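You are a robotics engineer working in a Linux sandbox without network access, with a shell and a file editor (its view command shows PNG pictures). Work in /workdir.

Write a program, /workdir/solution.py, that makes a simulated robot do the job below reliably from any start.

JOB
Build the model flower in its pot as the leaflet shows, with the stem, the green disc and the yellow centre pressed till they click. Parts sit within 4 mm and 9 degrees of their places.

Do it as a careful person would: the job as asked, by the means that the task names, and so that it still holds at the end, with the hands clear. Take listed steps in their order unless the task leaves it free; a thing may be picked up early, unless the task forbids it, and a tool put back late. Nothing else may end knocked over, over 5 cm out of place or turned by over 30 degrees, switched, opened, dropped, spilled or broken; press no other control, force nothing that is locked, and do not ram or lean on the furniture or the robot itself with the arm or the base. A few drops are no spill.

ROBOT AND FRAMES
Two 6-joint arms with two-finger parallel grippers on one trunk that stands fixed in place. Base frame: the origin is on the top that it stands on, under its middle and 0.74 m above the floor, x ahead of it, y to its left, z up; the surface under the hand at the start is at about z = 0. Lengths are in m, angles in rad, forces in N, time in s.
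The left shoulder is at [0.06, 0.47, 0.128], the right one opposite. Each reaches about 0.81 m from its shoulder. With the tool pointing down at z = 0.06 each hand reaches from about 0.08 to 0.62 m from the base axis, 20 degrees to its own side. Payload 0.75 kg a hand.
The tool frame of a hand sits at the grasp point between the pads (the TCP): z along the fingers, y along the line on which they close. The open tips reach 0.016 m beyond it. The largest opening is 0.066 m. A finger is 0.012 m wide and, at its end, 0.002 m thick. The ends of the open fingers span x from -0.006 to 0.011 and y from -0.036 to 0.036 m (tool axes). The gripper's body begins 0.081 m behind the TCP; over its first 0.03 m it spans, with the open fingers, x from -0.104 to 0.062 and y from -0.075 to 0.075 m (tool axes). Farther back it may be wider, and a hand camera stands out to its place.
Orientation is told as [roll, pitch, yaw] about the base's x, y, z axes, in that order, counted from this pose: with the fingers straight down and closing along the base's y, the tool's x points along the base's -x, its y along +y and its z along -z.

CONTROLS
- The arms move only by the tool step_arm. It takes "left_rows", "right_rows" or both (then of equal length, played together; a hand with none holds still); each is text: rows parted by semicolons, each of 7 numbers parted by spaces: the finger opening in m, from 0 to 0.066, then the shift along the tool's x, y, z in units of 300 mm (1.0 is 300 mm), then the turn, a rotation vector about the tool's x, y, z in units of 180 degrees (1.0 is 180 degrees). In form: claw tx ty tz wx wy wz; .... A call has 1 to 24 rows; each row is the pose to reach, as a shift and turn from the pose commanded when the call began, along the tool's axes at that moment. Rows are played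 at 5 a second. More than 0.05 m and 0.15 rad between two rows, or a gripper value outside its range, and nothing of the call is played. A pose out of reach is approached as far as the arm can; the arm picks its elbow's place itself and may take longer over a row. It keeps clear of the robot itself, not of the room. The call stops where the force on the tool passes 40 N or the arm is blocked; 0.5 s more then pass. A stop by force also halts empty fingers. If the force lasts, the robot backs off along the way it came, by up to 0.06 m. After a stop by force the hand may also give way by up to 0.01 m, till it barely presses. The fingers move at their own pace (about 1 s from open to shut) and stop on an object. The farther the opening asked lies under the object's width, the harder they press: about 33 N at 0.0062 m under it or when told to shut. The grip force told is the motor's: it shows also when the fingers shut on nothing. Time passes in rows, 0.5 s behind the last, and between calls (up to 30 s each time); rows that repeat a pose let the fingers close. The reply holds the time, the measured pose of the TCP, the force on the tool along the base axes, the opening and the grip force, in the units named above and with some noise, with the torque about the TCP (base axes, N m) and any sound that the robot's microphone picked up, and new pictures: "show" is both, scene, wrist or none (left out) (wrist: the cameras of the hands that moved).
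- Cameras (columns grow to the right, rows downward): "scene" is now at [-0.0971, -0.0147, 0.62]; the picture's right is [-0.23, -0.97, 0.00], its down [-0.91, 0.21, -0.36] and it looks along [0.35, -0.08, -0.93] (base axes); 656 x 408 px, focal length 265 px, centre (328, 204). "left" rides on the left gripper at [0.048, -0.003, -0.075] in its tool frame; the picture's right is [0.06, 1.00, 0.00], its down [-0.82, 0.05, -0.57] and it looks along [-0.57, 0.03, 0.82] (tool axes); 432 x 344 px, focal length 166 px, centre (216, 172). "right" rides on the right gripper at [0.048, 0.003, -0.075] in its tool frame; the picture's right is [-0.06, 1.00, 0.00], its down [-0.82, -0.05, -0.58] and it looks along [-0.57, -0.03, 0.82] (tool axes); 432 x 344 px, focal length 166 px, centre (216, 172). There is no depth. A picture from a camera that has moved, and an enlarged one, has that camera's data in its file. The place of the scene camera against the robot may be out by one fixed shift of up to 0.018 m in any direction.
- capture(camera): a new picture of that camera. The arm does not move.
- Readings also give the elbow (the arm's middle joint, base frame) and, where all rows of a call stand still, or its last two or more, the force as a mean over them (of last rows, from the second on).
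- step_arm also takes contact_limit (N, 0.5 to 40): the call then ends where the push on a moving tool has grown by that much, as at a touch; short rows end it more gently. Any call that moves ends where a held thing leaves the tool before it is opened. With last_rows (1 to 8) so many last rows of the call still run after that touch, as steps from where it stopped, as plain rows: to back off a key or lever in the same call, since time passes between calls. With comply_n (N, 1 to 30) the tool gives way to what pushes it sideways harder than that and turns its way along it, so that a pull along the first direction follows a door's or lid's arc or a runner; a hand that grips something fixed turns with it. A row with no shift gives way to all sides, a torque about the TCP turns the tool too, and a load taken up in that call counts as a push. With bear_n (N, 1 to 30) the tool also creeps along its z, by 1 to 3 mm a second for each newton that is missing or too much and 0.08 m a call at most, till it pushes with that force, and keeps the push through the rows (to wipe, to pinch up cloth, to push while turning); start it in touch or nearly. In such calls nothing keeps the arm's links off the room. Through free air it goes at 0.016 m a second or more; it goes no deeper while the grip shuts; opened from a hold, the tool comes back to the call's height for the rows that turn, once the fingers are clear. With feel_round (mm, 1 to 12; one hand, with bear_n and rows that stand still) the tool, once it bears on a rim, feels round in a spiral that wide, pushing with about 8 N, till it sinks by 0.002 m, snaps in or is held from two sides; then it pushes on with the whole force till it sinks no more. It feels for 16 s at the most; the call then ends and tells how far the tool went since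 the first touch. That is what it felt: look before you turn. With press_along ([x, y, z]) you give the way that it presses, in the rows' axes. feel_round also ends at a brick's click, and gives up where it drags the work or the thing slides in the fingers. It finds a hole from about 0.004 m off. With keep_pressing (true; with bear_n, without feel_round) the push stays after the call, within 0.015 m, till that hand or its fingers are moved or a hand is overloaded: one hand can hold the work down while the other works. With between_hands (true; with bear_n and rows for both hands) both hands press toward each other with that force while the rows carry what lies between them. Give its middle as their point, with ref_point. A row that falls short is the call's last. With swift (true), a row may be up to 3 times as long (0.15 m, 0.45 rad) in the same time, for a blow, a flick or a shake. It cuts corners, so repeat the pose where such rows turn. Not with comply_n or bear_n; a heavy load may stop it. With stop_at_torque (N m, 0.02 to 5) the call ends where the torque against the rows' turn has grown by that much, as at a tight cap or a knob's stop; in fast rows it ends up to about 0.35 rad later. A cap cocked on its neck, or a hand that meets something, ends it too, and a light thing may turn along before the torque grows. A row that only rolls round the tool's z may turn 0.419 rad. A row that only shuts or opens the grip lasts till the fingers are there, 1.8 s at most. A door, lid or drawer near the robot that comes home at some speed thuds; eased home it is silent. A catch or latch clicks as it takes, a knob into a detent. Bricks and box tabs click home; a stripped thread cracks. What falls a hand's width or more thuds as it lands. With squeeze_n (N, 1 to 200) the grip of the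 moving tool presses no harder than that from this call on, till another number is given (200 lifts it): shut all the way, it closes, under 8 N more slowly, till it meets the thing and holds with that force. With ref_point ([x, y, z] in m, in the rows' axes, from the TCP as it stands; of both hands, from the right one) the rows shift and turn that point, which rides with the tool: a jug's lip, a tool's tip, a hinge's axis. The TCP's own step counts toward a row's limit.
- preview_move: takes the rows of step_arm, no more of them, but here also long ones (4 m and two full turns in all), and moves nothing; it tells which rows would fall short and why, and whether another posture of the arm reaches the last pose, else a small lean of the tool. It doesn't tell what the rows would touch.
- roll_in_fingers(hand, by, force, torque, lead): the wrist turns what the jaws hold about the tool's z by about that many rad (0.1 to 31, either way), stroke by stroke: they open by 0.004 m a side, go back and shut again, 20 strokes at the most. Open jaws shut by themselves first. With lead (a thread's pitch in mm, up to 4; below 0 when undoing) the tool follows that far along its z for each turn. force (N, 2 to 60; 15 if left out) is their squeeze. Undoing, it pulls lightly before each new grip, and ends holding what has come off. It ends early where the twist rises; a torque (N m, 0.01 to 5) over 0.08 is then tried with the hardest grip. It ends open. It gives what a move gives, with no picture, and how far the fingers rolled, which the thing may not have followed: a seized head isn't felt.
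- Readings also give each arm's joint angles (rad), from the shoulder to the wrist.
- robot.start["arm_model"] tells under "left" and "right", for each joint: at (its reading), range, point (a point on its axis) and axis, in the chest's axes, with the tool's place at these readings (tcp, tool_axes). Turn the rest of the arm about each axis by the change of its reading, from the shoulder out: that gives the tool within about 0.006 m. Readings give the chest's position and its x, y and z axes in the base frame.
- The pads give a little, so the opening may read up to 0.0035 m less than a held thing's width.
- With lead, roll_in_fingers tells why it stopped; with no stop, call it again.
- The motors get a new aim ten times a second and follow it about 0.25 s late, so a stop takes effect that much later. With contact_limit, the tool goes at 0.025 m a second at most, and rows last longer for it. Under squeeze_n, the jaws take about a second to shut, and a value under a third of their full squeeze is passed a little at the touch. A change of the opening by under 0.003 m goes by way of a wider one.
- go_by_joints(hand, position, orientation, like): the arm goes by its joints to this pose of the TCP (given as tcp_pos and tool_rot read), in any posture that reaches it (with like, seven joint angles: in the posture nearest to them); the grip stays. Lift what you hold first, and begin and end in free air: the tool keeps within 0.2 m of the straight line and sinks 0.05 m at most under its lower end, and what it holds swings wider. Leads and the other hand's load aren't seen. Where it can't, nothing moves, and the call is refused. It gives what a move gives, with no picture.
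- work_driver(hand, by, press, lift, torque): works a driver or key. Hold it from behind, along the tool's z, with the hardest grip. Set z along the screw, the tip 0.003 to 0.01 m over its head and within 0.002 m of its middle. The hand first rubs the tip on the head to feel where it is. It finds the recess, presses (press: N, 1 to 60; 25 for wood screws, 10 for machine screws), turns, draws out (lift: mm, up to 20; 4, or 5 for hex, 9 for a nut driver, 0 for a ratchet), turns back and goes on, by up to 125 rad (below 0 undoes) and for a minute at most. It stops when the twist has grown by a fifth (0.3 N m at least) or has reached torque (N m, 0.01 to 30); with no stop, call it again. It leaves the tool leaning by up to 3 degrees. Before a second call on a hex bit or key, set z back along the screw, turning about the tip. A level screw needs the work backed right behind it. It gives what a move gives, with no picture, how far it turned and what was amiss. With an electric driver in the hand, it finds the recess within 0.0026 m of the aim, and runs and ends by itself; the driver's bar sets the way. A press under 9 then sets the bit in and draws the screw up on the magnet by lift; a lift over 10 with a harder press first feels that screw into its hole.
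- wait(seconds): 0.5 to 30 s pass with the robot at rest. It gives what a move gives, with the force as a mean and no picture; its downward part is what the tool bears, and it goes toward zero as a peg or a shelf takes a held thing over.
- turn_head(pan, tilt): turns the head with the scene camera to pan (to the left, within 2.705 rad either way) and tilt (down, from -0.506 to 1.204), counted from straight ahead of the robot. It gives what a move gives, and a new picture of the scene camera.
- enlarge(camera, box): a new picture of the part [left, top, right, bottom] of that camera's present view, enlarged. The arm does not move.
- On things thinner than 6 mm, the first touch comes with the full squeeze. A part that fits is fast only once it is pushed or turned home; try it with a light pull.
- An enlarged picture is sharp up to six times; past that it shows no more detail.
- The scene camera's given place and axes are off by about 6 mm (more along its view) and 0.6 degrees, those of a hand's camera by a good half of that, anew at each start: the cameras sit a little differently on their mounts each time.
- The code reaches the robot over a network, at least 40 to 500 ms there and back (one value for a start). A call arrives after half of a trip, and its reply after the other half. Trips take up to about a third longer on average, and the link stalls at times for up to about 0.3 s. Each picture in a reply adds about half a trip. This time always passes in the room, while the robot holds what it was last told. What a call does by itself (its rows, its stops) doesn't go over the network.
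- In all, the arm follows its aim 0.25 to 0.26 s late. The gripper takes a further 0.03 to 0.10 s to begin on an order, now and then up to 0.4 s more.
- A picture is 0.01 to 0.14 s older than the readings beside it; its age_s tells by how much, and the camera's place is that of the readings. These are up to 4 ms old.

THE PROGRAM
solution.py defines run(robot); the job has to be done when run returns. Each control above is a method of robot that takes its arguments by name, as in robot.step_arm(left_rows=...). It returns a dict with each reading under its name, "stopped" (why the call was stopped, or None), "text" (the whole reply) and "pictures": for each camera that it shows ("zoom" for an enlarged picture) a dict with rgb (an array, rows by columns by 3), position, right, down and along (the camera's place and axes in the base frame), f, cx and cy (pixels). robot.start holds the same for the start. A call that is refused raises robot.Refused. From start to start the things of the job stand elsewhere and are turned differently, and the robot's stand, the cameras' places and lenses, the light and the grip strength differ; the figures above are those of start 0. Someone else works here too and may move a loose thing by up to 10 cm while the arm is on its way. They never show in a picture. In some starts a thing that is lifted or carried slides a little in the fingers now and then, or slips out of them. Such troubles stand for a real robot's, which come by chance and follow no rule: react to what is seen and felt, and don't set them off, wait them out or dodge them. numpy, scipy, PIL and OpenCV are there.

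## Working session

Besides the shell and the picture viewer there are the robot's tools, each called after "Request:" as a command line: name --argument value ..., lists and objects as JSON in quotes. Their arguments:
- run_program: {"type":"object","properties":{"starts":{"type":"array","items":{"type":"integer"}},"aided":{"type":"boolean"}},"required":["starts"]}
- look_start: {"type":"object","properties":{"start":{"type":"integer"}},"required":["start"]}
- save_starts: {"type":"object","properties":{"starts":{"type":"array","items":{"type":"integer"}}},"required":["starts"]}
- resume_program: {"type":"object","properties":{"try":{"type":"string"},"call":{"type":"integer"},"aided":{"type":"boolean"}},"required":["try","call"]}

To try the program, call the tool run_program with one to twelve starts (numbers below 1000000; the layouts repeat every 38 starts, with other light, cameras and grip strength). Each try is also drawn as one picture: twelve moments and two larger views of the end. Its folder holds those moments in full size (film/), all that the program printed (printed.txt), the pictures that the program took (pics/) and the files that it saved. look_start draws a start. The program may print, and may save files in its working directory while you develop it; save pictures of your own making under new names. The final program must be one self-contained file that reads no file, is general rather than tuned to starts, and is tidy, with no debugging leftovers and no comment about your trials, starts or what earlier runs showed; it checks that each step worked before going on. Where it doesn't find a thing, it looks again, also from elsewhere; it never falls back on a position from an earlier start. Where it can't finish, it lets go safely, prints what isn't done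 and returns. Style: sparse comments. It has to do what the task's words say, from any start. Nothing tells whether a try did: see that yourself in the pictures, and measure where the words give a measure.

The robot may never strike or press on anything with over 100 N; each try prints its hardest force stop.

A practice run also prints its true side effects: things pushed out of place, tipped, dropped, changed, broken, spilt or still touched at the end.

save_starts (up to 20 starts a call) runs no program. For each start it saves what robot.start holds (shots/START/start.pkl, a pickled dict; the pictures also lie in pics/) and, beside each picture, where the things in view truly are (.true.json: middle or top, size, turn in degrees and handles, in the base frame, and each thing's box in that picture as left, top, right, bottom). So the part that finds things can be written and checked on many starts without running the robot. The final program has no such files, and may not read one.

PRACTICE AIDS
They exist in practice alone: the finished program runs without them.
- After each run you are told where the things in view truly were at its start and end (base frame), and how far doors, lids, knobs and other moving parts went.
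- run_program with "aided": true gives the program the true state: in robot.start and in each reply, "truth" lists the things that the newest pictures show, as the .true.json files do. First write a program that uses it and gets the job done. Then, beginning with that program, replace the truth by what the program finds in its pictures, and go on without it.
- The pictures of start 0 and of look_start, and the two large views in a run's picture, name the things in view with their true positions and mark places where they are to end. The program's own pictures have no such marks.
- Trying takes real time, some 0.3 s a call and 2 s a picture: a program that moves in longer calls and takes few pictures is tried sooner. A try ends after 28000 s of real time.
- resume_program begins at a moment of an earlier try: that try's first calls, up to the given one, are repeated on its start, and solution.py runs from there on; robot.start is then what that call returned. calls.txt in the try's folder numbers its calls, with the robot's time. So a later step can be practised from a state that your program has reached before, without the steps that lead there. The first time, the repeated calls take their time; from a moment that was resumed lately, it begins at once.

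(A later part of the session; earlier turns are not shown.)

```bash
cd /workdir && ls . src exp tools && wc -l src/*.py exp/*.py tools/*.py && cat src/a_kin.py src/b_shape.py
```

```text
.:
exp
pics
runs
shots
solution.py
src
start0
tmp
tools

exp:
base.py
base2.py
dev.py
e1.py
e2.py
e3.py
e4.py
e5.py
e6.py
e7.py

src:
a_kin.py
b_shape.py
c_parts.py
d_vision.py
e_arm.py
f_plan.py

tools:
builders.py
lib.py
mont.py
rect.py
  151 src/a_kin.py
   78 src/b_shape.py
   45 src/c_parts.py
  333 src/d_vision.py
  164 src/e_arm.py
  122 src/f_plan.py
   61 exp/base.py
  102 exp/base2.py
   24 exp/dev.py
   25 exp/e1.py
   28 exp/e2.py
   34 exp/e3.py
   32 exp/e4.py
   51 exp/e5.py
   15 exp/e6.py
   33 exp/e7.py
   19 tools/builders.py
   96 tools/lib.py
   14 tools/mont.py
   21 tools/rect.py
 1448 total
"""Builds the model flower: stem, leaves, disc, petals and centre, each steered in by camera."""
import functools
import itertools

import cv2
import numpy as np
from scipy.spatial import ConvexHull
from scipy.spatial.transform import Rotation

MM, DEG = 1e-3, np.pi / 180
EX, EY, EZ = np.eye(3)
HANDS = ('left', 'right')
SIDE = {'left': 1, 'right': -1}
OTHER = {'left': 'right', 'right': 'left'}


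# ---------------------------------------------------------------- poses

def norm(v):
    return float(np.linalg.norm(v))


def unit(v):
    v = np.asarray(v, float)
    return v / (np.linalg.norm(v, axis=-1, keepdims=True) + 1e-12)


def wrap(a):
    return (a + np.pi) % (2 * np.pi) - np.pi


def rot(v):
    return cv2.Rodrigues(np.asarray(v, float))[0]


def rotvec(R):
    return Rotation.from_matrix(R[:3, :3]).as_rotvec()


def pose(R=None, p=None):
    T = np.eye(4)
    if R is not None:
        T[:3, :3] = R
    if p is not None:
        T[:3, 3] = p
    return T


def shift(x=0.0, y=0.0, z=0.0):
    return pose(p=(x, y, z))


def turn(axis, angle):
    return pose(rot(np.asarray(axis) * angle))


def inv(T):
    return pose(T[:3, :3].T, -T[:3, :3].T @ T[:3, 3])


def apply(T, P):
    return np.asarray(P) @ T[:3, :3].T + T[:3, 3]


def blend(A, B, s):
    R = A[:3, :3] @ rot(s * rotvec(A[:3, :3].T @ B[:3, :3]))
    return pose(R, A[:3, 3] + s * (B[:3, 3] - A[:3, 3]))


def gap(A, B):
    return norm(A[:3, 3] - B[:3, 3]), norm(rotvec(A[:3, :3].T @ B[:3, :3]))


def tilt_of(T):
    return float(np.arccos(np.clip(T[2, 2], -1, 1)))


def yaw_of(T):
    return float(np.arctan2(T[1, 0], T[0, 0]))


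def upright(p, yaw):
    return pose(rot(EZ * yaw), p)


# ---------------------------------------------------------------- arm kinematics

UPPER, CRANK, FORE, WRIST = 0.3, 0.0595, 0.3, 0.1998
Q_LOW = np.array([-3.054, -1.815, 0.035, -3.054, 0.15, -3.054])
Q_HIGH = np.array([3.054, 1.221, 3.106, 3.054, 2.199, 3.054])


def shoulder(hand):
    return np.array([0.06, 0.47 * SIDE[hand], 0.128])


def chain(hand, q):
    """Tool pose, elbow and wrist for six joint angles."""
    R = rot(EZ * q[0]) @ rot(EY * q[1])
    elbow = shoulder(hand) + R @ [CRANK, 0, UPPER]
    R = R @ rot(EY * q[2])
    wrist = elbow + R[:, 2] * FORE
    R = R @ rot(EZ * q[3]) @ rot(EY * q[4]) @ rot(EZ * q[5])
    return pose(R, wrist + R[:, 2] * WRIST), elbow, wrist


def fk(hand, q):
    return chain(hand, q)[0]


def ik(hand, T, margin=0.03):
    """Elbow-up joint angles for a tool pose, or None."""
    w = T[:3, 3] - T[:3, 2] * WRIST - shoulder(hand)
    r, upper = np.hypot(w[0], w[1]), np.hypot(UPPER, CRANK)
    c = (w @ w - upper ** 2 - FORE ** 2) / (2 * upper * FORE)
    if abs(c) > 1 - margin or r < 0.05:
        return None
    bend, crank = np.arccos(c), np.arctan2(CRANK, UPPER)
    q0 = np.arctan2(w[1], w[0])
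    q1 = np.arctan2(r, w[2]) - np.arctan2(FORE * np.sin(bend), upper + FORE * c) - crank
    q2 = bend + crank
    M = (rot(EZ * q0) @ rot(EY * (q1 + q2))).T @ T[:3, :3]
    q3, q4 = np.arctan2(M[1, 2], M[0, 2]), np.arccos(np.clip(M[2, 2], -1, 1))
    q5 = np.arctan2(M[2, 1], -M[2, 0])
    q = np.array([q0, q1, q2, q3, q4, q5])
    return q if np.all(q > Q_LOW + margin) and np.all(q < Q_HIGH - margin) else None


DOWN = np.diag([-1.0, 1.0, -1.0])


def read_pose(reply, hand):
    R = Rotation.from_euler('xyz', reply[hand + '_tool_rot']).as_matrix() @ DOWN
    return pose(R, reply[hand + '_tcp_pos'])


def jacobian(hand, q):
    T = fk(hand, q)
    moved = [fk(hand, q + d) for d in np.eye(6) * 1e-5]
    return np.array([np.r_[U[:3, 3] - T[:3, 3], rotvec(U[:3, :3] @ T[:3, :3].T)] for U in moved]).T / 1e-5


def read_joints(reply, hand):
    """Joint angles, sharpened by the finer reading of the tool's pose."""
    s = -SIDE[hand]
    q = np.array(reply[hand + '_joint angles'])[[0, 1, 3, 4, 5, 6]] * [s, 1, 1, s, 1, s]
    T, U = fk(hand, q), read_pose(reply, hand)
    weight = np.array([5, 5, 5, 0.5, 0.5, 0.5])
    J = jacobian(hand, q) * weight[:, None]
    error = np.r_[U[:3, 3] - T[:3, 3], rotvec(U[:3, :3] @ T[:3, :3].T)] * weight
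    return q + np.linalg.solve(J.T @ J + np.eye(6), J.T @ error)


# ---------------------------------------------------------------- shapes (sizes in mm)

class Shape:
    """A union of convex pieces, with its colour, its holes and the faces that lack the colour."""

    def __init__(self, pieces, tint=None, holes=(), step=4, bare=()):
        self.pieces = [np.asarray(p, float) * MM for p in pieces]
        self.holes = [np.asarray(h, float) * MM for h in holes]
        self.bare = [np.asarray(b, float) * MM for b in bare]
        self.tint, self.step = tint, step * MM
        self.points = np.vstack(self.pieces)
        self.low, self.high = self.points.min(0), self.points.max(0)
        self.middle = (self.low + self.high) / 2
        self.radius = np.linalg.norm(self.points - self.middle, axis=1).max()
        planes = [np.unique(ConvexHull(p).equations.round(6), axis=0) for p in self.pieces]
        self.planes = np.vstack(planes).astype(np.float32)
        self.starts = np.cumsum([0] + [len(p) for p in planes[:-1]])

    def distance(self, P):
        """Lower bound of each point's distance; negative inside."""
        d = self.planes[:, :3] @ P.T.astype(np.float32) + self.planes[:, 3:]
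        return np.min([part.max(0) for part in np.split(d, self.starts[1:])], axis=0)

    def hides(self, eye, P, grow=0.0, first=0):
        """Which of the points P lie behind the shape, seen from eye."""
        slope = self.planes[:, :3] @ (P - eye).T
        slope[np.abs(slope) < 1e-12] = 1e-12
        t = (grow - self.planes[:, :3] @ eye - self.planes[:, 3])[:, None] / slope
        enter = np.maximum.reduceat(np.where(slope < 0, t, 0), self.starts)
        leave = np.minimum.reduceat(np.where(slope > 0, t, 1), self.starts)
        return (enter < np.minimum(leave, 1))[first:].any(0)

    def dots(self):
        """Points spread over the surface."""
        found, step = [], self.step
        for piece in self.pieces:
            for tri in piece[ConvexHull(piece).simplices]:
                n = int(2 * np.linalg.norm(tri - np.roll(tri, 1, 0), axis=1).max() / step) + 1
                i, j = np.triu_indices(n + 1)
                found.append(np.c_[i, j - i, n - j] / n @ tri)
        P = np.vstack([self.points] + found)
        P = P[self.distance(P) > -0.2 * MM]
        P = P[np.unique(np.round(P / step), axis=0, return_index=True)[1]]
        corners = np.unique(np.round(self.points / step * 3), axis=0, return_index=True)[1]
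        return np.unique(np.vstack([P, self.points[corners]]), axis=0)


def box(x0, x1, y0, y1, z0, z1, bevel=0.0):
    P = np.array(list(itertools.product((x0, x1), (y0, y1), (z0, z1))), float)
    if not bevel:
        return P
    inward = np.sign(P.mean(0) - P) * bevel
    return np.vstack([P + inward * (1 - e) for e in np.eye(3)])


def ring(r, z, n=48):
    a = np.arange(n) * 2 * np.pi / n
    return np.c_[r * np.cos(a), r * np.sin(a), np.full(n, z)]


def lathe(*profile, n=48):
    return np.vstack([ring(r, z, n) for r, z in profile])


def slot(x, length, width, z, angle=0.0):
    a, b = length / 2, width / 2
    return apply(turn(EZ, angle), [(x + a, b, z), (x - a, b, z), (x - a, -b, z), (x + a, -b, z)])


def blade(tip, slope, thick, stations):
    """A flat blade; stations are (distance from the tip, half width)."""
    c, s = np.cos(slope * DEG), np.sin(slope * DEG)
    cuts = [[(tip[0] - d * c + t * s, side * w, tip[1] - d * s - t * c) for side in (-1, 1) for t in (0, thick)]
            for d, w in stations]
    return [a + b for a, b in zip(cuts, cuts[1:])]
```

```bash
cd /workdir && cat src/c_parts.py src/d_vision.py
```

```text
SOIL, STEM_LENGTH, DISC_RISE, CENTRE_RISE = 65.3, 106.6, 28.7, 0
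LEAF_PLACE, PETAL_PLACE = 27.5, 21.05

POT = Shape([lathe((48.3, 66), (49, 65.3), (49, 50.5)), lathe((46.4, 50.5), (39.9, 0))], 'clay',
            [slot(0, 10.5, 10.5, SOIL)] + [slot(LEAF_PLACE, 10.5, 6.55, SOIL, a) for a in (0, np.pi)],
            step=5, bare=[ring(45, SOIL)])
STEM = Shape([lathe((7.2, 0), (7.8, 0.8), (7.9, STEM_LENGTH - 0.7), (7.3, STEM_LENGTH), n=32),
              box(-5, 5, -5, 5, -14.8, 1, 0.6), box(-4, 4, -4, 4, STEM_LENGTH - 1, 119.2, 0.6)], 'green')
LEAF = Shape([box(-4.9, 4.9, -3, 3, -15.3, 0.5, 0.6), box(-6.75, 6.75, -5, 5, 0, 15.3, 1)]
             + blade((70.1, 67.7), 38, 3.5, zip((86, 81.7, 76.5, 70.5, 63.6, 56.8, 50, 43, 36, 28.4, 19, 9.5, 0), (
                 4.9, 5.3, 8.2, 11.45, 14.2, 16.05, 16.9, 16.8, 16, 14.1, 10.7, 6.1, 0.3))), 'green')
DISC = Shape([lathe((28.3, 0), (29, -0.7), (29, -11.2), (28.3, -11.9)), lathe((4.5, 0), (4.5, 8.7), (3.7, 9.5), n=20),
              lathe((11.5, -11.8), (8.85, -DISC_RISE), n=24)], 'green',
             [slot(PETAL_PLACE, 7.9, 5.5, 0, k * np.pi / 4) for k in range(8)] + [slot(0, 8.8, 8.8, -DISC_RISE)[::-1]])
PETAL = Shape([box(-3.5, 3.5, -2.3, 2.3, -10, 0.5, 0.3), box(-4, 8.7, -4.72, 4.72, 0, 3.8, 0.4)]
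              + blade((63.5, 14.5), 11.1, 3.07, zip([57.5] + list(np.linspace(54.4, 0, 13)[1:]), (
                  4.45, 4.69, 6.82, 8.76, 10.43, 11.82, 12.75, 13.23, 13.2, 12.26, 10.54, 7.4, 0.31))), 'pink')
CENTRE = Shape([lathe((22.4, 5), (23, 5.6), (23, 16.2), (22, 17), (15, 19.5), (8, 21.3), (1, 22), n=36),
                lathe((10, 0), (10, 6), n=24)], 'yellow', [ring(5, 0, 16)[::-1]])


def board(*stands):
    """A parts board with its rim, petal stands and other stands (x, y, length, width, height)."""
    stands += tuple(s for x in (-79.5, -26.5, 26.5, 79.5) for s in ((x, -101, 15, 17, 18), (x, -59, 5, 2, 22)))
    stands += tuple(s for k in (-1, 1) for s in ((113 * k, 0, 4, 260, 9), (0, 128 * k, 230, 4, 9)))
    return Shape([box(x - a / 2, x + a / 2, y - b / 2, y + b / 2, 0, h)
                  for x, y, a, b, h in ((0, 0, 230, 260, 6),) + stands], 'grey', step=7)


BOARDS = (board((-68, 18, 16, 19, 24), (60, 60, 20, 20, 24)), board((71, 18, 16, 19, 24), (-58, 60, 7, 7, 12)))
LEAFLET = Shape([np.vstack([box(-210, 210, -97, 97, 0, 10), box(-210, 210, 20, 97, 250, 265)])], step=18)

WEDGE = [(x, y, 16) for x in (-2, 8) for y in (0, 1.05)] + [(x, y, -25) for x in (-16.6, 15.6) for y in (4, 21.25)]
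KNUCKLE = [box(-22, 21, 4, 26, -42, -24), box(-31, 31, 5, 29, -66, -42), box(-22, 22, 5, 29, -82, -66)]
FINGERS = {s: Shape([np.multiply(p, (1, s, 1)) for p in [WEDGE] + KNUCKLE], step=6) for s in (1, -1)}
PALM = Shape([box(-20, 29, -76, 76, -110, -81), box(29, 66, -11, 11, -102, -80), box(-42, 12, -22, 22, -145, -92),
              box(-122, -42, -25, 25, -150, -100), box(-38, 38, -38, 38, -225, -145)], step=14)
UPPER_LINK = Shape([box(-30, 30, -50, 50, -20, 320), box(0, 85, -50, 50, 265, 330)], step=25)
FORE_LINK = Shape([box(-38, 38, -50, 50, -25, 270)], step=22)
ARM_BASE = Shape([lathe((108, 0), (108, 18), n=8), lathe((80, 0), (80, 80), (62, 150), n=12),
                  box(-190, 0, -75, 75, 0, 75)], step=20)
MAST = Shape([lathe((58, 0), (45, 50), n=12), np.vstack([box(-25, 25, -25, 25, 0, 100), box(-150, -70, -25, 25, 590, 600)])],
             step=20)


# ---------------------------------------------------------------- pictures

def ramp(x, lo, hi):
    return np.clip((x - lo) / (hi - lo), 0, 1)


def camera_pose(picture):
    u, _, vt = np.linalg.svd(np.c_[picture['right'], picture['down'], picture['along']])
    return pose(u @ vt, picture['position'])


class Node:
    """A pose relative to a parent, with a shape if it can be seen."""

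    def __init__(self, T=None, parent=None, shape=None):
        self.T = np.eye(4) if T is None else T.copy()
        self.parent, self.shape = parent, shape

    @property
    def world(self):
        return self.T.copy() if self.parent is None else self.parent.world @ self.T

    @property
    def middle(self):
        return apply(self.world, self.shape.middle)

    def put(self, world):
        self.T = world.copy() if self.parent is None else inv(self.parent.world) @ world

    def attach(self, parent):
        world, self.parent = self.world, parent
        self.put(world)

    def follows(self, node):
        return self is node or (self.parent is not None and self.parent.follows(node))


class View:
    """A picture and the node of the camera that took it."""

    def __init__(self, picture, eye):
        self.eye = eye
        self.rgb = np.asarray(picture['rgb'], np.float32)
        self.h, self.w = self.rgb.shape[:2]
        self.f, self.c = picture['f'], np.array([picture['cx'], picture['cy']]) - 0.5
        self.maps = {}

    def pixels(self, P):
        return self.f * P[..., :2] / np.maximum(P[..., 2:], 1e-3) + self.c

    def project(self, world):
        return self.pixels(apply(inv(self.eye.world), world))

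    def seen(self, node):
        return inv(self.eye.world) @ node.world

    def scale(self, node):
        return self.f / max(apply(self.seen(node), node.shape.middle)[2], 0.03)

    def on_plane(self, uv, z):
        C = self.eye.world
        uv = (np.asarray(uv, float) - self.c) / self.f
        ray = np.concatenate([uv, np.ones_like(uv[..., :1])], -1) @ C[:3, :3].T
        return C[:3, 3] + ray * (z - C[2, 3]) / np.minimum(ray[..., 2:], -1e-3)

    def inside(self, uv, margin=0):
        return np.all((uv >= margin) & (uv <= np.array([self.w, self.h]) - 1 - margin), axis=-1)

    def sample(self, image, uv):
        uv = uv.astype(np.float32)
        return cv2.remap(image, uv[..., 0], uv[..., 1], cv2.INTER_LINEAR, borderMode=cv2.BORDER_REPLICATE)

    def tint(self, name):
        """How much each pixel has the named colour, from 0 to 1."""
        if name not in self.maps:
            r, g, b = cv2.split(cv2.GaussianBlur(self.rgb, (0, 0), 0.7))
            red, blue = np.log((r + 6) / (g + 6)), np.log((b + 6) / (g + 6))
            self.maps[name] = TINTS[name](red, blue, np.maximum(r, g)).astype(np.float32)
        return self.maps[name]

    def hollows(self, size):
        """How much darker each pixel is than its surroundings, from 0 to 1."""
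        size = 4 * int(size / 4) + 5
        if size not in self.maps:
            grey = cv2.GaussianBlur(self.rgb[..., :2].mean(2), (0, 0), 0.7)
            around = cv2.morphologyEx(grey, cv2.MORPH_CLOSE, np.ones((size, size), np.uint8))
            self.maps[size] = ramp((grey + 2) / (around + 2), 0.84, 0.6).astype(np.float32)
        return self.maps[size]

    def hulls(self, node):
        T = self.seen(node)
        for piece in node.shape.pieces:
            P = apply(T, piece)
            if P[:, 2].max() > 0.01:
                uv = np.clip(self.pixels(P), -2e4, 2e4)
                order = cv2.convexHull(uv.astype(np.float32), returnPoints=False)[:, 0]
                yield piece[order], uv[order]

    def facing(self, node, loops):
        T = self.seen(node)
        eye = inv(T)[:3, 3]
        return [(h, np.clip(self.pixels(apply(T, h)), -2e4, 2e4)) for h in loops
                if unit(np.cross(h[1] - h[0], h[2] - h[1])) @ unit(eye - h[0]) > 0.2]

    def paint(self, loops):
        image = np.zeros((self.h, self.w), np.uint8)
        for _, uv in loops:
            cv2.fillConvexPoly(image, np.round(uv * 16).astype(np.int32), 1, cv2.LINE_8, 4)
        return image

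    def mask(self, nodes):
        return self.paint(hull for node in nodes for hull in self.hulls(node))


TINTS = {
    'pink': lambda r, b, v: ramp(r + b, 0.11 - 0.07 * ramp(v, 190, 250), 0.24 - 0.14 * ramp(v, 190, 250))
    * ramp(b + 0.27 * r, -0.11, -0.04) * ramp(v, 25, 45),
    'green': lambda r, b, v: ramp(-r - b, 0.42 - 0.12 * ramp(v, 220, 255), 0.66 - 0.2 * ramp(v, 220, 255))
    * ramp(-r, 0.02, 0.1),
    'yellow': lambda r, b, v: ramp(-b - 1.4 * r, 0.2, 0.42) * ramp(r, -0.08, -0.02) * ramp(-b, 0.33, 0.5),
    'clay': lambda r, b, v: ramp(r - b, 0.6 - 0.33 * ramp(v, 200, 248), 0.8 - 0.4 * ramp(v, 200, 248))
    * ramp(-b - 0.3 * r, 0, 0.08) * ramp(-b - 1.4 * r, 0.2, 0.05),
    'grey': lambda r, b, v: ramp(np.abs(r + b), 0.16, 0.08) * ramp(np.abs(r - b - 0.12), 0.4, 0.3),
    'black': lambda r, b, v: ramp(v, 120, 80) * ramp(np.abs(r + b), 0.25, 0.15),
}


def hidden(eye, P, blockers, grow=0.0):
    """Which world points cannot be seen from eye."""
    out = np.zeros(len(P), bool)
    length = np.linalg.norm(P - eye, axis=1)
    ray = (P - eye) / length[:, None]
    for node in blockers:
        T = node.world
        to = apply(T, node.shape.middle) - eye
        along = np.clip(ray @ to, 0, length)
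        near = ~out & (np.linalg.norm(to - ray * along[:, None], axis=1) < node.shape.radius + grow)
        if near.any():
            out[near] = node.shape.hides(apply(inv(T), eye), apply(inv(T), P[near]), grow)
    return out


# ---------------------------------------------------------------- fitting shapes to pictures

def along_loops(loops, spacing):
    """Evenly spread points on closed outlines, with outward normals in the picture."""
    A = np.vstack([P for P, _ in loops])
    B = np.vstack([np.roll(P, -1, 0) for P, _ in loops])
    d = np.vstack([(np.roll(uv, -1, 0) - uv) * np.sign(cv2.contourArea(uv.astype(np.float32), True))
                   for _, uv in loops])
    length = np.minimum(np.linalg.norm(d, axis=1), 900)
    ends = np.cumsum(length)
    s = np.arange(spacing / 2, ends[-1], spacing)
    i = np.searchsorted(ends, s)
    return B[i] + (A[i] - B[i]) * ((ends[i] - s) / length[i])[:, None], unit(d[i, ::-1] * [1, -1])


def trace(view, tint, uv, normal, reach):
    """Offset along each normal to where the tint ends, and how clear that edge is."""
    side = 3 if reach < 12 else 5
    steps = np.arange(-reach - side, reach + side) + 0.5
    across = uv[:, None] + normal[:, None] * steps[:, None]
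    total = np.cumsum(np.pad(view.sample(tint, across), ((0, 0), (1, 0))), 1)
    within = (total[:, side:-side] - total[:, :-2 * side]) / side
    drop = within - (total[:, 2 * side:] - total[:, side:-side]) / side
    if reach < 7:
        rgb = np.log(view.sample(view.rgb, across) + 20)
        contrast = np.linalg.norm(rgb[:, 1:-4] + rgb[:, 2:-3] - rgb[:, 3:-2] - rgb[:, 4:-1], axis=2)
        drop += (0.15 + 0.3 * within) * contrast / (contrast + 0.25)
    offsets = np.arange(-reach, reach + 1)
    best = np.argmax(drop * (1 - 0.35 * np.abs(offsets) / reach), 1)
    clear, offset = drop[np.arange(len(uv)), best], offsets[best].astype(float)
    if reach < 12:
        for half in (2.5, 2.0):
            fine = np.linspace(-half, half, 9)
            rgb = view.sample(view.rgb, uv[:, None] + normal[:, None] * (offset[:, None] + fine)[..., None])
            change = rgb[:, -1] - rgb[:, 0]
            slope = np.maximum(np.einsum('nkc,nc->nk', np.diff(rgb, axis=1), change), 0) ** 2 + 1e-6
            offset += slope @ (fine[1:] + fine[:-1]) / 2 / slope.sum(1)
    return offset, ramp(clear, 0.15, 0.5)


class Sight:
    """The edges of one shape in one picture."""

    def __init__(self, view, node, blockers=(), grow=0.6 * MM):
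        self.view, self.node, self.grow = view, node, grow
        self.blockers = [b for b in blockers if b is not node]
        self.sets = []

    def outlines(self, spacing):
        view, shape, T = self.view, self.node.shape, self.view.seen(self.node)
        hulls = list(view.hulls(self.node))
        if not hulls:
            return
        P, normal = along_loops(hulls, spacing)
        uv = view.pixels(apply(T, P))
        keep = view.inside(uv, 4)
        out = np.round(uv[keep] + 1.8 * normal[keep]).astype(int)
        keep[keep] = view.mask([self.node])[out[:, 1], out[:, 0]] == 0
        yield P[keep], normal[keep], view.tint(shape.tint)
        holes = view.facing(self.node, shape.holes)
        if holes:
            P, normal = along_loops(holes, spacing * 0.6)
            keep = view.inside(view.pixels(apply(T, P)), 4) & ~shape.hides(inv(T)[:3, 3], P, -0.1 * MM, 1)
            corners = np.vstack([h for h, _ in holes if len(h) == 4] + [np.ones(3)])
            keep &= np.linalg.norm(P[:, None] - corners, axis=2).min(1) > 0.8 * MM
            yield P[keep], normal[keep], view.hollows(15 * MM * view.scale(self.node))

    def measure(self, reach):
        view, self.sets = self.view, []
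        for P, normal, tint in self.outlines(3.5 if reach < 8 else 6):
            keep = ~hidden(view.eye.world[:3, 3], apply(self.node.world, P), self.blockers, self.grow)
            if keep.sum() > 2:
                P, normal = P[keep], normal[keep]
                uv = view.pixels(apply(view.seen(self.node), P))
                offset, clear = trace(view, tint, uv, normal, reach)
                self.sets.append((P, normal, uv + normal * offset[:, None], clear))

    def errors(self):
        T = self.view.seen(self.node)
        return [((self.view.pixels(apply(T, P)) - edge) * normal).sum(1) for P, normal, edge, _ in self.sets]

    def matches(self, tolerance=1.2):
        """For the silhouette and the holes: how well each point lies on an edge."""
        return [(s[3] > 0.3) / (1 + (e / tolerance) ** 4) for s, e in zip(self.sets, self.errors())]

    def score(self, tolerance=1.2):
        found = np.concatenate(self.matches(tolerance) + [np.zeros(3)])
        return float(found.mean())


def step_of(T0, T):
    D = inv(T0) @ T
    return np.r_[D[:3, 3], rotvec(D)]


def slack(mm, deg):
    """A prior's weight matrix from standard deviations along and about the node's own axes."""
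    return np.diag(1 / np.r_[np.ones(3) * mm * MM, np.ones(3) * deg * DEG])


def fit(sights, free, reaches=(10, 6, 4, 3), prior=None):
    """Move the free nodes (node: prior weights) until the shapes lie on the edges."""
    nodes = list(free)
    prior = {node: (prior or {}).get(node, node.T).copy() for node in nodes}
    size = 6 * len(nodes)
    for reach in reaches:
        for sight in sights:
            sight.measure(reach)
        for soft in (0.6 * reach, 0.35 * reach, 0.22 * reach):
            H, g = np.zeros((size, size)), np.zeros(size)
            for k, node in enumerate(nodes):
                part, W = slice(6 * k, 6 * k + 6), free[node].T @ free[node]
                H[part, part] += W
                g[part] += W @ step_of(prior[node], node.T)
            for sight in sights:
                C = sight.view.eye.world
                for (P, normal, _, clear), error in zip(sight.sets, sight.errors()):
                    X = apply(sight.node.world, P)
                    c = apply(inv(C), X)
                    pull = np.c_[normal, -(normal * c[:, :2]).sum(1) / c[:, 2]] * sight.view.f / c[:, 2:]
                    pull = pull @ C[:3, :3].T
                    J = np.zeros((len(P), size))
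                    for k, node in enumerate(nodes):
                        sign = sight.node.follows(node) - sight.view.eye.follows(node)
                        if sign:
                            N = node.world
                            J[:, 6 * k:6 * k + 3] = sign * pull @ N[:3, :3]
                            J[:, 6 * k + 3:6 * k + 6] = sign * np.cross(X - N[:3, 3], pull) @ N[:3, :3]
                    w = clear / (1 + (error / soft) ** 2) ** 2 / (0.3 * reach) ** 2
                    # All edges of a set may be off by one common fraction of a pixel.
                    common, total = w @ J, w.sum() + 1 / 0.3 ** 2
                    H += (J.T * w) @ J - np.outer(common, common) / total
                    g += (J.T * w) @ error - common * (w @ error) / total
            step = -np.linalg.solve(H, g) if size else g
            for node, d in zip(nodes, step.reshape(-1, 6)):
                d = d / max(1, norm(d[3:]) / 0.25)
                node.T = node.T @ pose(rot(d[3:]), d[:3])
    return np.linalg.inv(H)


def best_shifts(view, nodes, blockers, reach, count=2):
    """Sideways shifts in the world, up to reach, that lay the nodes on their colours."""
    k = 2
    scale = view.scale(nodes[0])
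    pad = int(min(reach * scale, 200) / k) + 1

    def small(image):
        return cv2.resize(image.astype(np.float32), (view.w // k, view.h // k), interpolation=cv2.INTER_AREA)

    def agreement(image, mask):
        mask = small(mask)
        stamp = mask - 0.8 * cv2.GaussianBlur(mask, (0, 0), 5)
        image = np.pad((small(image) - 0.3) * known, pad)
        return cv2.matchTemplate(image, cv2.GaussianBlur(stamp, (0, 0), 1.5), cv2.TM_CCORR)

    known = 1 - small(view.mask(blockers))
    holes = view.paint(h for node in nodes for h in view.facing(node, node.shape.holes))
    total = agreement(view.hollows(15 * MM * scale), holes)
    for tint in {node.shape.tint for node in nodes}:
        group = [node for node in nodes if node.shape.tint == tint]
        bare = view.paint(b for node in group for b in view.facing(node, node.shape.bare))
        total += agreement(view.tint(tint), view.mask(group) * (1 - bare))
    v, u = np.mgrid[-pad:pad + 1, -pad:pad + 1]
    total -= (0.15 * np.abs(total).max() + 1e-3) * (u ** 2 + v ** 2) / pad ** 2
    peaks = np.flatnonzero(total == cv2.dilate(total, np.ones((9, 9), np.uint8)))
    return [view.eye.world[:3, :2] @ [u.flat[i], v.flat[i]] * k / scale
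            for i in peaks[np.argsort(-total.flat[peaks])[:count]]]


def tally(sights, tolerance=1.2):
    """The share of all the sights' points that lie on an edge."""
    return float(np.concatenate([m for s in sights for m in s.matches(tolerance)] + [np.zeros(8)]).mean())


def lock_on(views, nodes, mover, blockers, front, reach, weights):
    """Move what carries the nodes, or the camera, until they lie where they show; gives the share that matches."""
    sights = [Sight(view, node, blockers) for view in views for node in nodes]
    sideways = sum(np.eye(3) - np.outer(v.eye.world[:3, 2], v.eye.world[:3, 2]) for v in views)
    spread = np.linalg.inv(sideways + 0.02 * np.eye(3)) * (1 if nodes[0].follows(mover) else -1)
    shifts = [spread @ sum(ds) for ds in itertools.product(*[best_shifts(v, nodes, front, reach) for v in views])]
    start, best = mover.world, (-1, None)
    for d in shifts[:1] + [np.zeros(3)] + shifts[1:]:
        mover.put(pose(p=d) @ start)
        fit(sights, {mover: weights}, (14, 8, 5, 3))
        best = max(best, (tally(sights), mover.world), key=lambda b: b[0])
        if best[0] > 0.7:
            break
    mover.put(best[1])
    return best[0]
```

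```bash
cd /workdir && cat src/e_arm.py src/f_plan.py
```

```text
# ---------------------------------------------------------------- one arm

class Trouble(Exception):
    pass


TIP = np.array([3, 0, 16]) * MM
FULL_OPEN = 0.066
STIFFNESS = np.array([300, 330, 600, 200, 400, 200])


def sag_and_play(hand, q):
    """How far each joint's command must lead it: against gravity, and against friction."""
    T, _, wrist = chain(hand, q)
    out = np.array([np.cos(q[0]), np.sin(q[0]), 0])
    load = 53 * (wrist - shoulder(hand)) @ out + 15 * (T[:3, 3] - wrist) @ out - 3
    return np.array([0, -load, -8, 0, 1, 0]) * MM, np.array([1.7, 7.5 + 0.53 * abs(load), 5, 1.8, 3.5, 1]) * MM


class Arm:
    def __init__(self, robot, hand, heard):
        self.robot, self.hand, self.heard = robot, hand, heard
        picture = robot.start['pictures'][hand]
        self.command = read_pose(robot.start, hand)
        self.offset, self.twist, self.bias = np.zeros(3), np.eye(3), np.zeros(6)
        self.tool = Node(shape=PALM)
        self.eye = Node(inv(self.command) @ camera_pose(picture), self.tool)
        self.lens = View(picture, self.eye)
        self.fingers = [Node(parent=self.tool, shape=FINGERS[s]) for s in (1, -1)]
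        self.links = [Node(shape=UPPER_LINK), Node(shape=FORE_LINK)]
        self.base = Node(pose(p=shoulder(hand) * [1, 1, 0]), shape=ARM_BASE)
        self.claw, self.held = FULL_OPEN, None
        self.note(robot.start)

    @property
    def body(self):
        return [self.tool] + self.fingers + self.links

    def link_poses(self, q):
        R = rot(EZ * q[0]) @ rot(EY * q[1])
        upper = pose(R, shoulder(self.hand))
        return upper, upper @ pose(rot(EY * q[2]), (CRANK, 0, UPPER))

    def ghost(self, q, opening):
        """The arm's shapes at other joint angles."""
        T = fk(self.hand, q)
        poses = T, T @ shift(y=opening / 2), T @ shift(y=-opening / 2), *self.link_poses(q)
        return [Node(at, shape=node.shape) for at, node in zip(poses, self.body)]

    def note(self, reply):
        self.q = read_joints(reply, self.hand)
        self.read = fk(self.hand, self.q)
        self.opening = reply[self.hand + '_opening']
        self.squeeze = reply[self.hand + '_gripper_force']
        self.force = np.array(reply[self.hand + '_wrist_force'])
        self.tool.T = pose(self.twist @ self.read[:3, :3], self.read[:3, 3] + self.offset)
        for finger, s in zip(self.fingers, (1, -1)):
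            finger.T = shift(y=s * self.opening / 2)
        for link, T in zip(self.links, self.link_poses(self.q)):
            link.T = T

    def adopt(self):
        """Keep the difference between the tool as seen and as read."""
        self.offset = self.tool.T[:3, 3] - self.read[:3, 3]
        self.twist = self.tool.T[:3, :3] @ self.read[:3, :3].T

    def forget(self):
        self.tool.T, self.bias = self.read.copy(), self.bias / 2
        self.adopt()

    def reading(self, T):
        return pose(self.twist.T @ T[:3, :3], T[:3, 3] - self.offset)

    def send(self, poses, **options):
        poses = list(poses)
        while poses:
            rows, last, start = [], self.command, inv(self.command)
            while poses and len(rows) < 24:
                share = 1 / max(max(np.divide(gap(last, poses[0]), (0.048, 0.145))), 1)
                last = poses.pop(0) if share == 1 else blend(last, poses[0], share)
                D = start @ last
                rows.append(' '.join('%.6f' % v for v in (self.claw, *D[:3, 3] / 0.3, *rotvec(D) / np.pi)))
            reply = self.robot.step_arm(**{self.hand + '_rows': '; '.join(rows)}, **options)
            self.command = last
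            self.heard(reply)
            if reply['stopped']:
                self.resync()
                raise Trouble('%s arm stopped: %s' % (self.hand, reply['stopped']))

    def resync(self):
        """After a stop the commanded pose is unknown, so give an absolute one."""
        self.command = fk(self.hand, self.q + sag_and_play(self.hand, self.q)[0])
        angles = Rotation.from_matrix(self.command[:3, :3] @ DOWN).as_euler('xyz')
        self.heard(self.robot.go_by_joints(hand=self.hand, position=self.command[:3, 3].tolist(),
                                           orientation=angles.tolist()))

    def follow(self, path, dwell=2):
        """Lead the joints along a path, then leave the command where friction holds them still."""
        poses, last, way = [], self.q, np.zeros(6)
        for q in path:
            sag, play = sag_and_play(self.hand, q)
            way = np.clip(way + (q - last) / 0.0008, -1, 1)
            poses.append(fk(self.hand, q + sag + self.bias + way * play))
            last = q
        self.send(poses + poses[-1:] * dwell + [fk(self.hand, q + sag + self.bias)])

    def travel(self, stops):
        path = []
        for a, b in zip([self.q] + stops, stops):
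            path += between(self.hand, a, b, 0.04, 0.135)
        self.follow(path, 1)

    def line(self, T, step):
        goal = self.reading(T)
        n = int(max(np.divide(gap(self.read, goal), (step, 0.1)))) + 1
        path = [ik(self.hand, blend(self.read, goal, (i + 1) / n), 0.002) for i in range(n)]
        if any(q is None for q in path) or np.abs(np.diff([self.q] + path, axis=0)).max() > 0.7:
            raise Trouble('%s arm cannot reach' % self.hand)
        return path

    def glide(self, T, step=0.015, within=None):
        """Straight to a true tool pose; with within, learn from the miss and correct it."""
        for _ in range(3):
            path = self.line(T, step)
            self.follow(path, 1)
            if within is None:
                break
            self.bias += 0.35 * np.clip(path[-1] - self.q, -0.008, 0.008)
            if gap(self.tool.T, T)[0] < within:
                break

    def push(self, T, force):
        """With the fingertips resting at T, bear straight down with this force and ease off again."""
        q = self.line(T, 1)[-1]
        J = jacobian(self.hand, q)
        lead = -force * (J[2] + np.cross(J[3:].T, T[:3, :3] @ TIP)[:, 2]) / STIFFNESS
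        self.follow([q + lead * s for s in np.linspace(0, 1, int(force / 2) + 2)], 2)

    def grip(self, claw, **options):
        self.claw = float(np.clip(claw, 0, FULL_OPEN))
        self.send([self.command], **options)

    def look(self, point, radius):
        return zoom(self.robot, self.hand, self.lens, point, radius)


def between(hand, a, b, step, angle):
    """Even joint steps from a to b."""
    poses = [fk(hand, a + (b - a) * s) for s in np.linspace(0, 1, 6)]
    worst = np.max([gap(A, B) for A, B in zip(poses, poses[1:])], axis=0)
    n = int(max(*(5 * worst / (step, angle)), np.abs(b - a).max() / 0.25)) + 1
    return [a + (b - a) * (i + 1) / n for i in range(n)]


def zoom(robot, camera, lens, point, radius):
    """An enlarged picture of a ball in the world."""
    P = apply(inv(lens.eye.world), point)
    size = np.array([lens.w, lens.h])
    half = size / 2 * np.clip(2 * lens.f * radius * norm(P) / max(P[2], 0.02) ** 2 / lens.h, 1 / 6, 1)
    middle = np.clip(lens.pixels(P), half, size - half)
    frame = np.round(np.r_[middle - half, middle + half]).astype(int).tolist()
    return View(robot.enlarge(camera=camera, box=frame)['pictures']['zoom'], lens.eye)


# ---------------------------------------------------------------- keeping clear

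class Cloud:
    """Surface points of the things that stand in the way."""

    def __init__(self, nodes):
        self.P = np.vstack([apply(n.world, n.shape.dots) for n in nodes] + [[9, 9, 9]])
        self.square = (self.P ** 2).sum(1)

    def near(self, T, shape, reach):
        middle = apply(T, shape.middle)
        P = self.P[self.square - 2 * (self.P @ middle) < (shape.radius + reach) ** 2 - middle @ middle]
        P = (P - T[:3, 3]) @ T[:3, :3]
        return P[np.all((P > shape.low - reach) & (P < shape.high + reach), 1)]

    def room(self, T, shape, flare=0.0, reach=0.03):
        """The shape's distance from the points and the table; flare asks for more behind the fingertips."""
        room = (shape.points @ T[2, :3] + T[2, 3] - flare * (TIP[2] - shape.points[:, 2])).min()
        P = self.near(T, shape, reach)
        if len(P):
            room = min(room, (shape.distance(P) - flare * (TIP[2] - P[:, 2])).min())
        return min(room, reach)


class Space:
    """The free room of one arm."""

    def __init__(self, arm, nodes):
        self.arm, self.hand = arm, arm.hand
        self.things = Cloud(nodes)
        self.with_base = Cloud(nodes + [arm.base])

    def hand_room(self, T, opening, load=None):
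        room = self.with_base.room(T, PALM, 0.03)
        for s, finger in FINGERS.items():
            room = min(room, self.with_base.room(T @ shift(y=s * opening / 2), finger, 0.03))
        if load:
            room = min(room, self.with_base.room(T @ load[0], load[1]))
        return room

    def arm_room(self, q):
        upper, fore = self.arm.link_poses(q)
        own = UPPER_LINK.distance(apply(inv(upper) @ fk(self.hand, q), PALM.dots)).min()
        return min(own, self.things.room(upper, UPPER_LINK), self.things.room(fore, FORE_LINK))

    def room(self, q):
        arm = self.arm
        load = arm.held and (arm.held.T, arm.held.shape)
        return min(self.hand_room(fk(self.hand, q), max(arm.opening, arm.claw), load), self.arm_room(q))

    def route(self, goal, rng):
        """Joint stops that lead to the goal through free air."""
        start, wanted = self.arm.q, 0.02
        ends = [(fk(self.hand, q), self.room(q) - 0.002) for q in (start, goal)]

        def free(q):
            T = fk(self.hand, q)
            need = min([wanted] + [room + 0.12 * np.dot(gap(T, end), (1, 0.1)) for end, room in ends])
            return self.room(q) > need

        def clear(a, b):
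            path = between(self.hand, a, b, 0.015, 0.1)
            return all(free(q) for k in (0, 2, 1, 3) for q in path[k::4])

        def raised(q):
            T = fk(self.hand, q)
            home = unit((shoulder(self.hand) - T[:3, 3]) * [1, 1, 0])
            found = (ik(self.hand, pose(p=EZ * up + home * back) @ T)
                     for up, back in ((0.05, 0), (0.04, 0.07), (0.12, 0), (0.11, 0.1), (0.2, 0), (0.2, 0.13)))
            return [r for r in found if r is not None and np.abs(r - q).max() < 2]

        def length(stops):
            return sum(norm((b - a) * [3, 3, 2, 1, 1, 0.7]) for a, b in zip([start] + stops, stops))

        if clear(start, goal):
            return [goal]
        firsts = [[]] + [[q] for q in raised(start) if clear(start, q)]
        lasts = [[goal]] + [[q, goal] for q in raised(goal) if clear(q, goal)]
        for first, last in sorted(itertools.product(firsts, lasts), key=lambda p: length(p[0] + p[1]))[1:]:
            if clear(([start] + first)[-1], last[0]):
                return first + last
        for _ in range(300):
            first, last = firsts[rng.integers(len(firsts))], lasts[rng.integers(len(lasts))]
            a, b = ([start] + first)[-1], last[0]
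            via = a + (b - a) * rng.uniform(0, 1, 6) + rng.normal([0, -0.3, 0, 0, 0, 0], 0.25)
            via = np.clip(via, Q_LOW + 0.1, Q_HIGH - 0.1)
            if free(via):
                out, on = clear(a, via), clear(via, b)
                if out and on:
                    return first + [via] + last
                firsts += [first + [via]] * out
                lasts += [[via] + last] * on
        raise Trouble('no free way for the %s arm' % self.hand)

    def lookout(self, marks, blockers, elevation, avoid):
        """Joint angles from which the hand's camera sees the marks, at an angle to the eye at avoid."""
        arm, focus = self.arm, marks.mean(0)
        home = shoulder(self.hand) - focus
        options = []
        for swing, rise, distance in itertools.product(range(-60, 61, 20), (0, -10, 12), (0.19, 0.25)):
            a, e = np.arctan2(home[1], home[0]) + swing * DEG, (elevation + rise) * DEG
            out = np.array([np.cos(a) * np.cos(e), np.sin(a) * np.cos(e), np.sin(e)])
            right = np.array([-np.sin(a), np.cos(a), 0])
            C = pose(np.c_[right, np.cross(right, out), -out], focus + distance * out)
            cost = (12 * hidden(C[:3, 3], marks, blockers, MM).mean() + 3 * (out @ unit(avoid - focus)) ** 2
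                    + abs(rise) / 15 + 10 * distance)
            for roll, dip in itertools.product((0, 50, -50, 100, -100), (24, -5)):
                q = ik(self.hand, C @ turn(EZ, roll * DEG) @ turn(EX, -dip * DEG) @ inv(arm.eye.T), 0.08)
                if q is not None:
                    options.append((cost + 0.4 * norm(q - arm.q), q))
        for _, q in sorted(options, key=lambda o: o[0]):
            if self.room(q) > 0.022:
                return q
        raise Trouble('no place for the %s hand to watch from' % self.hand)


def grasp(point, closing, approach, depth):
    """The tool's pose in a part's frame: the tips reach depth (mm) beyond the point (mm)."""
    R = np.c_[np.cross(closing, approach), closing, approach]
    return pose(R, np.multiply(point, MM) - R @ (TIP - EZ * depth * MM))
```

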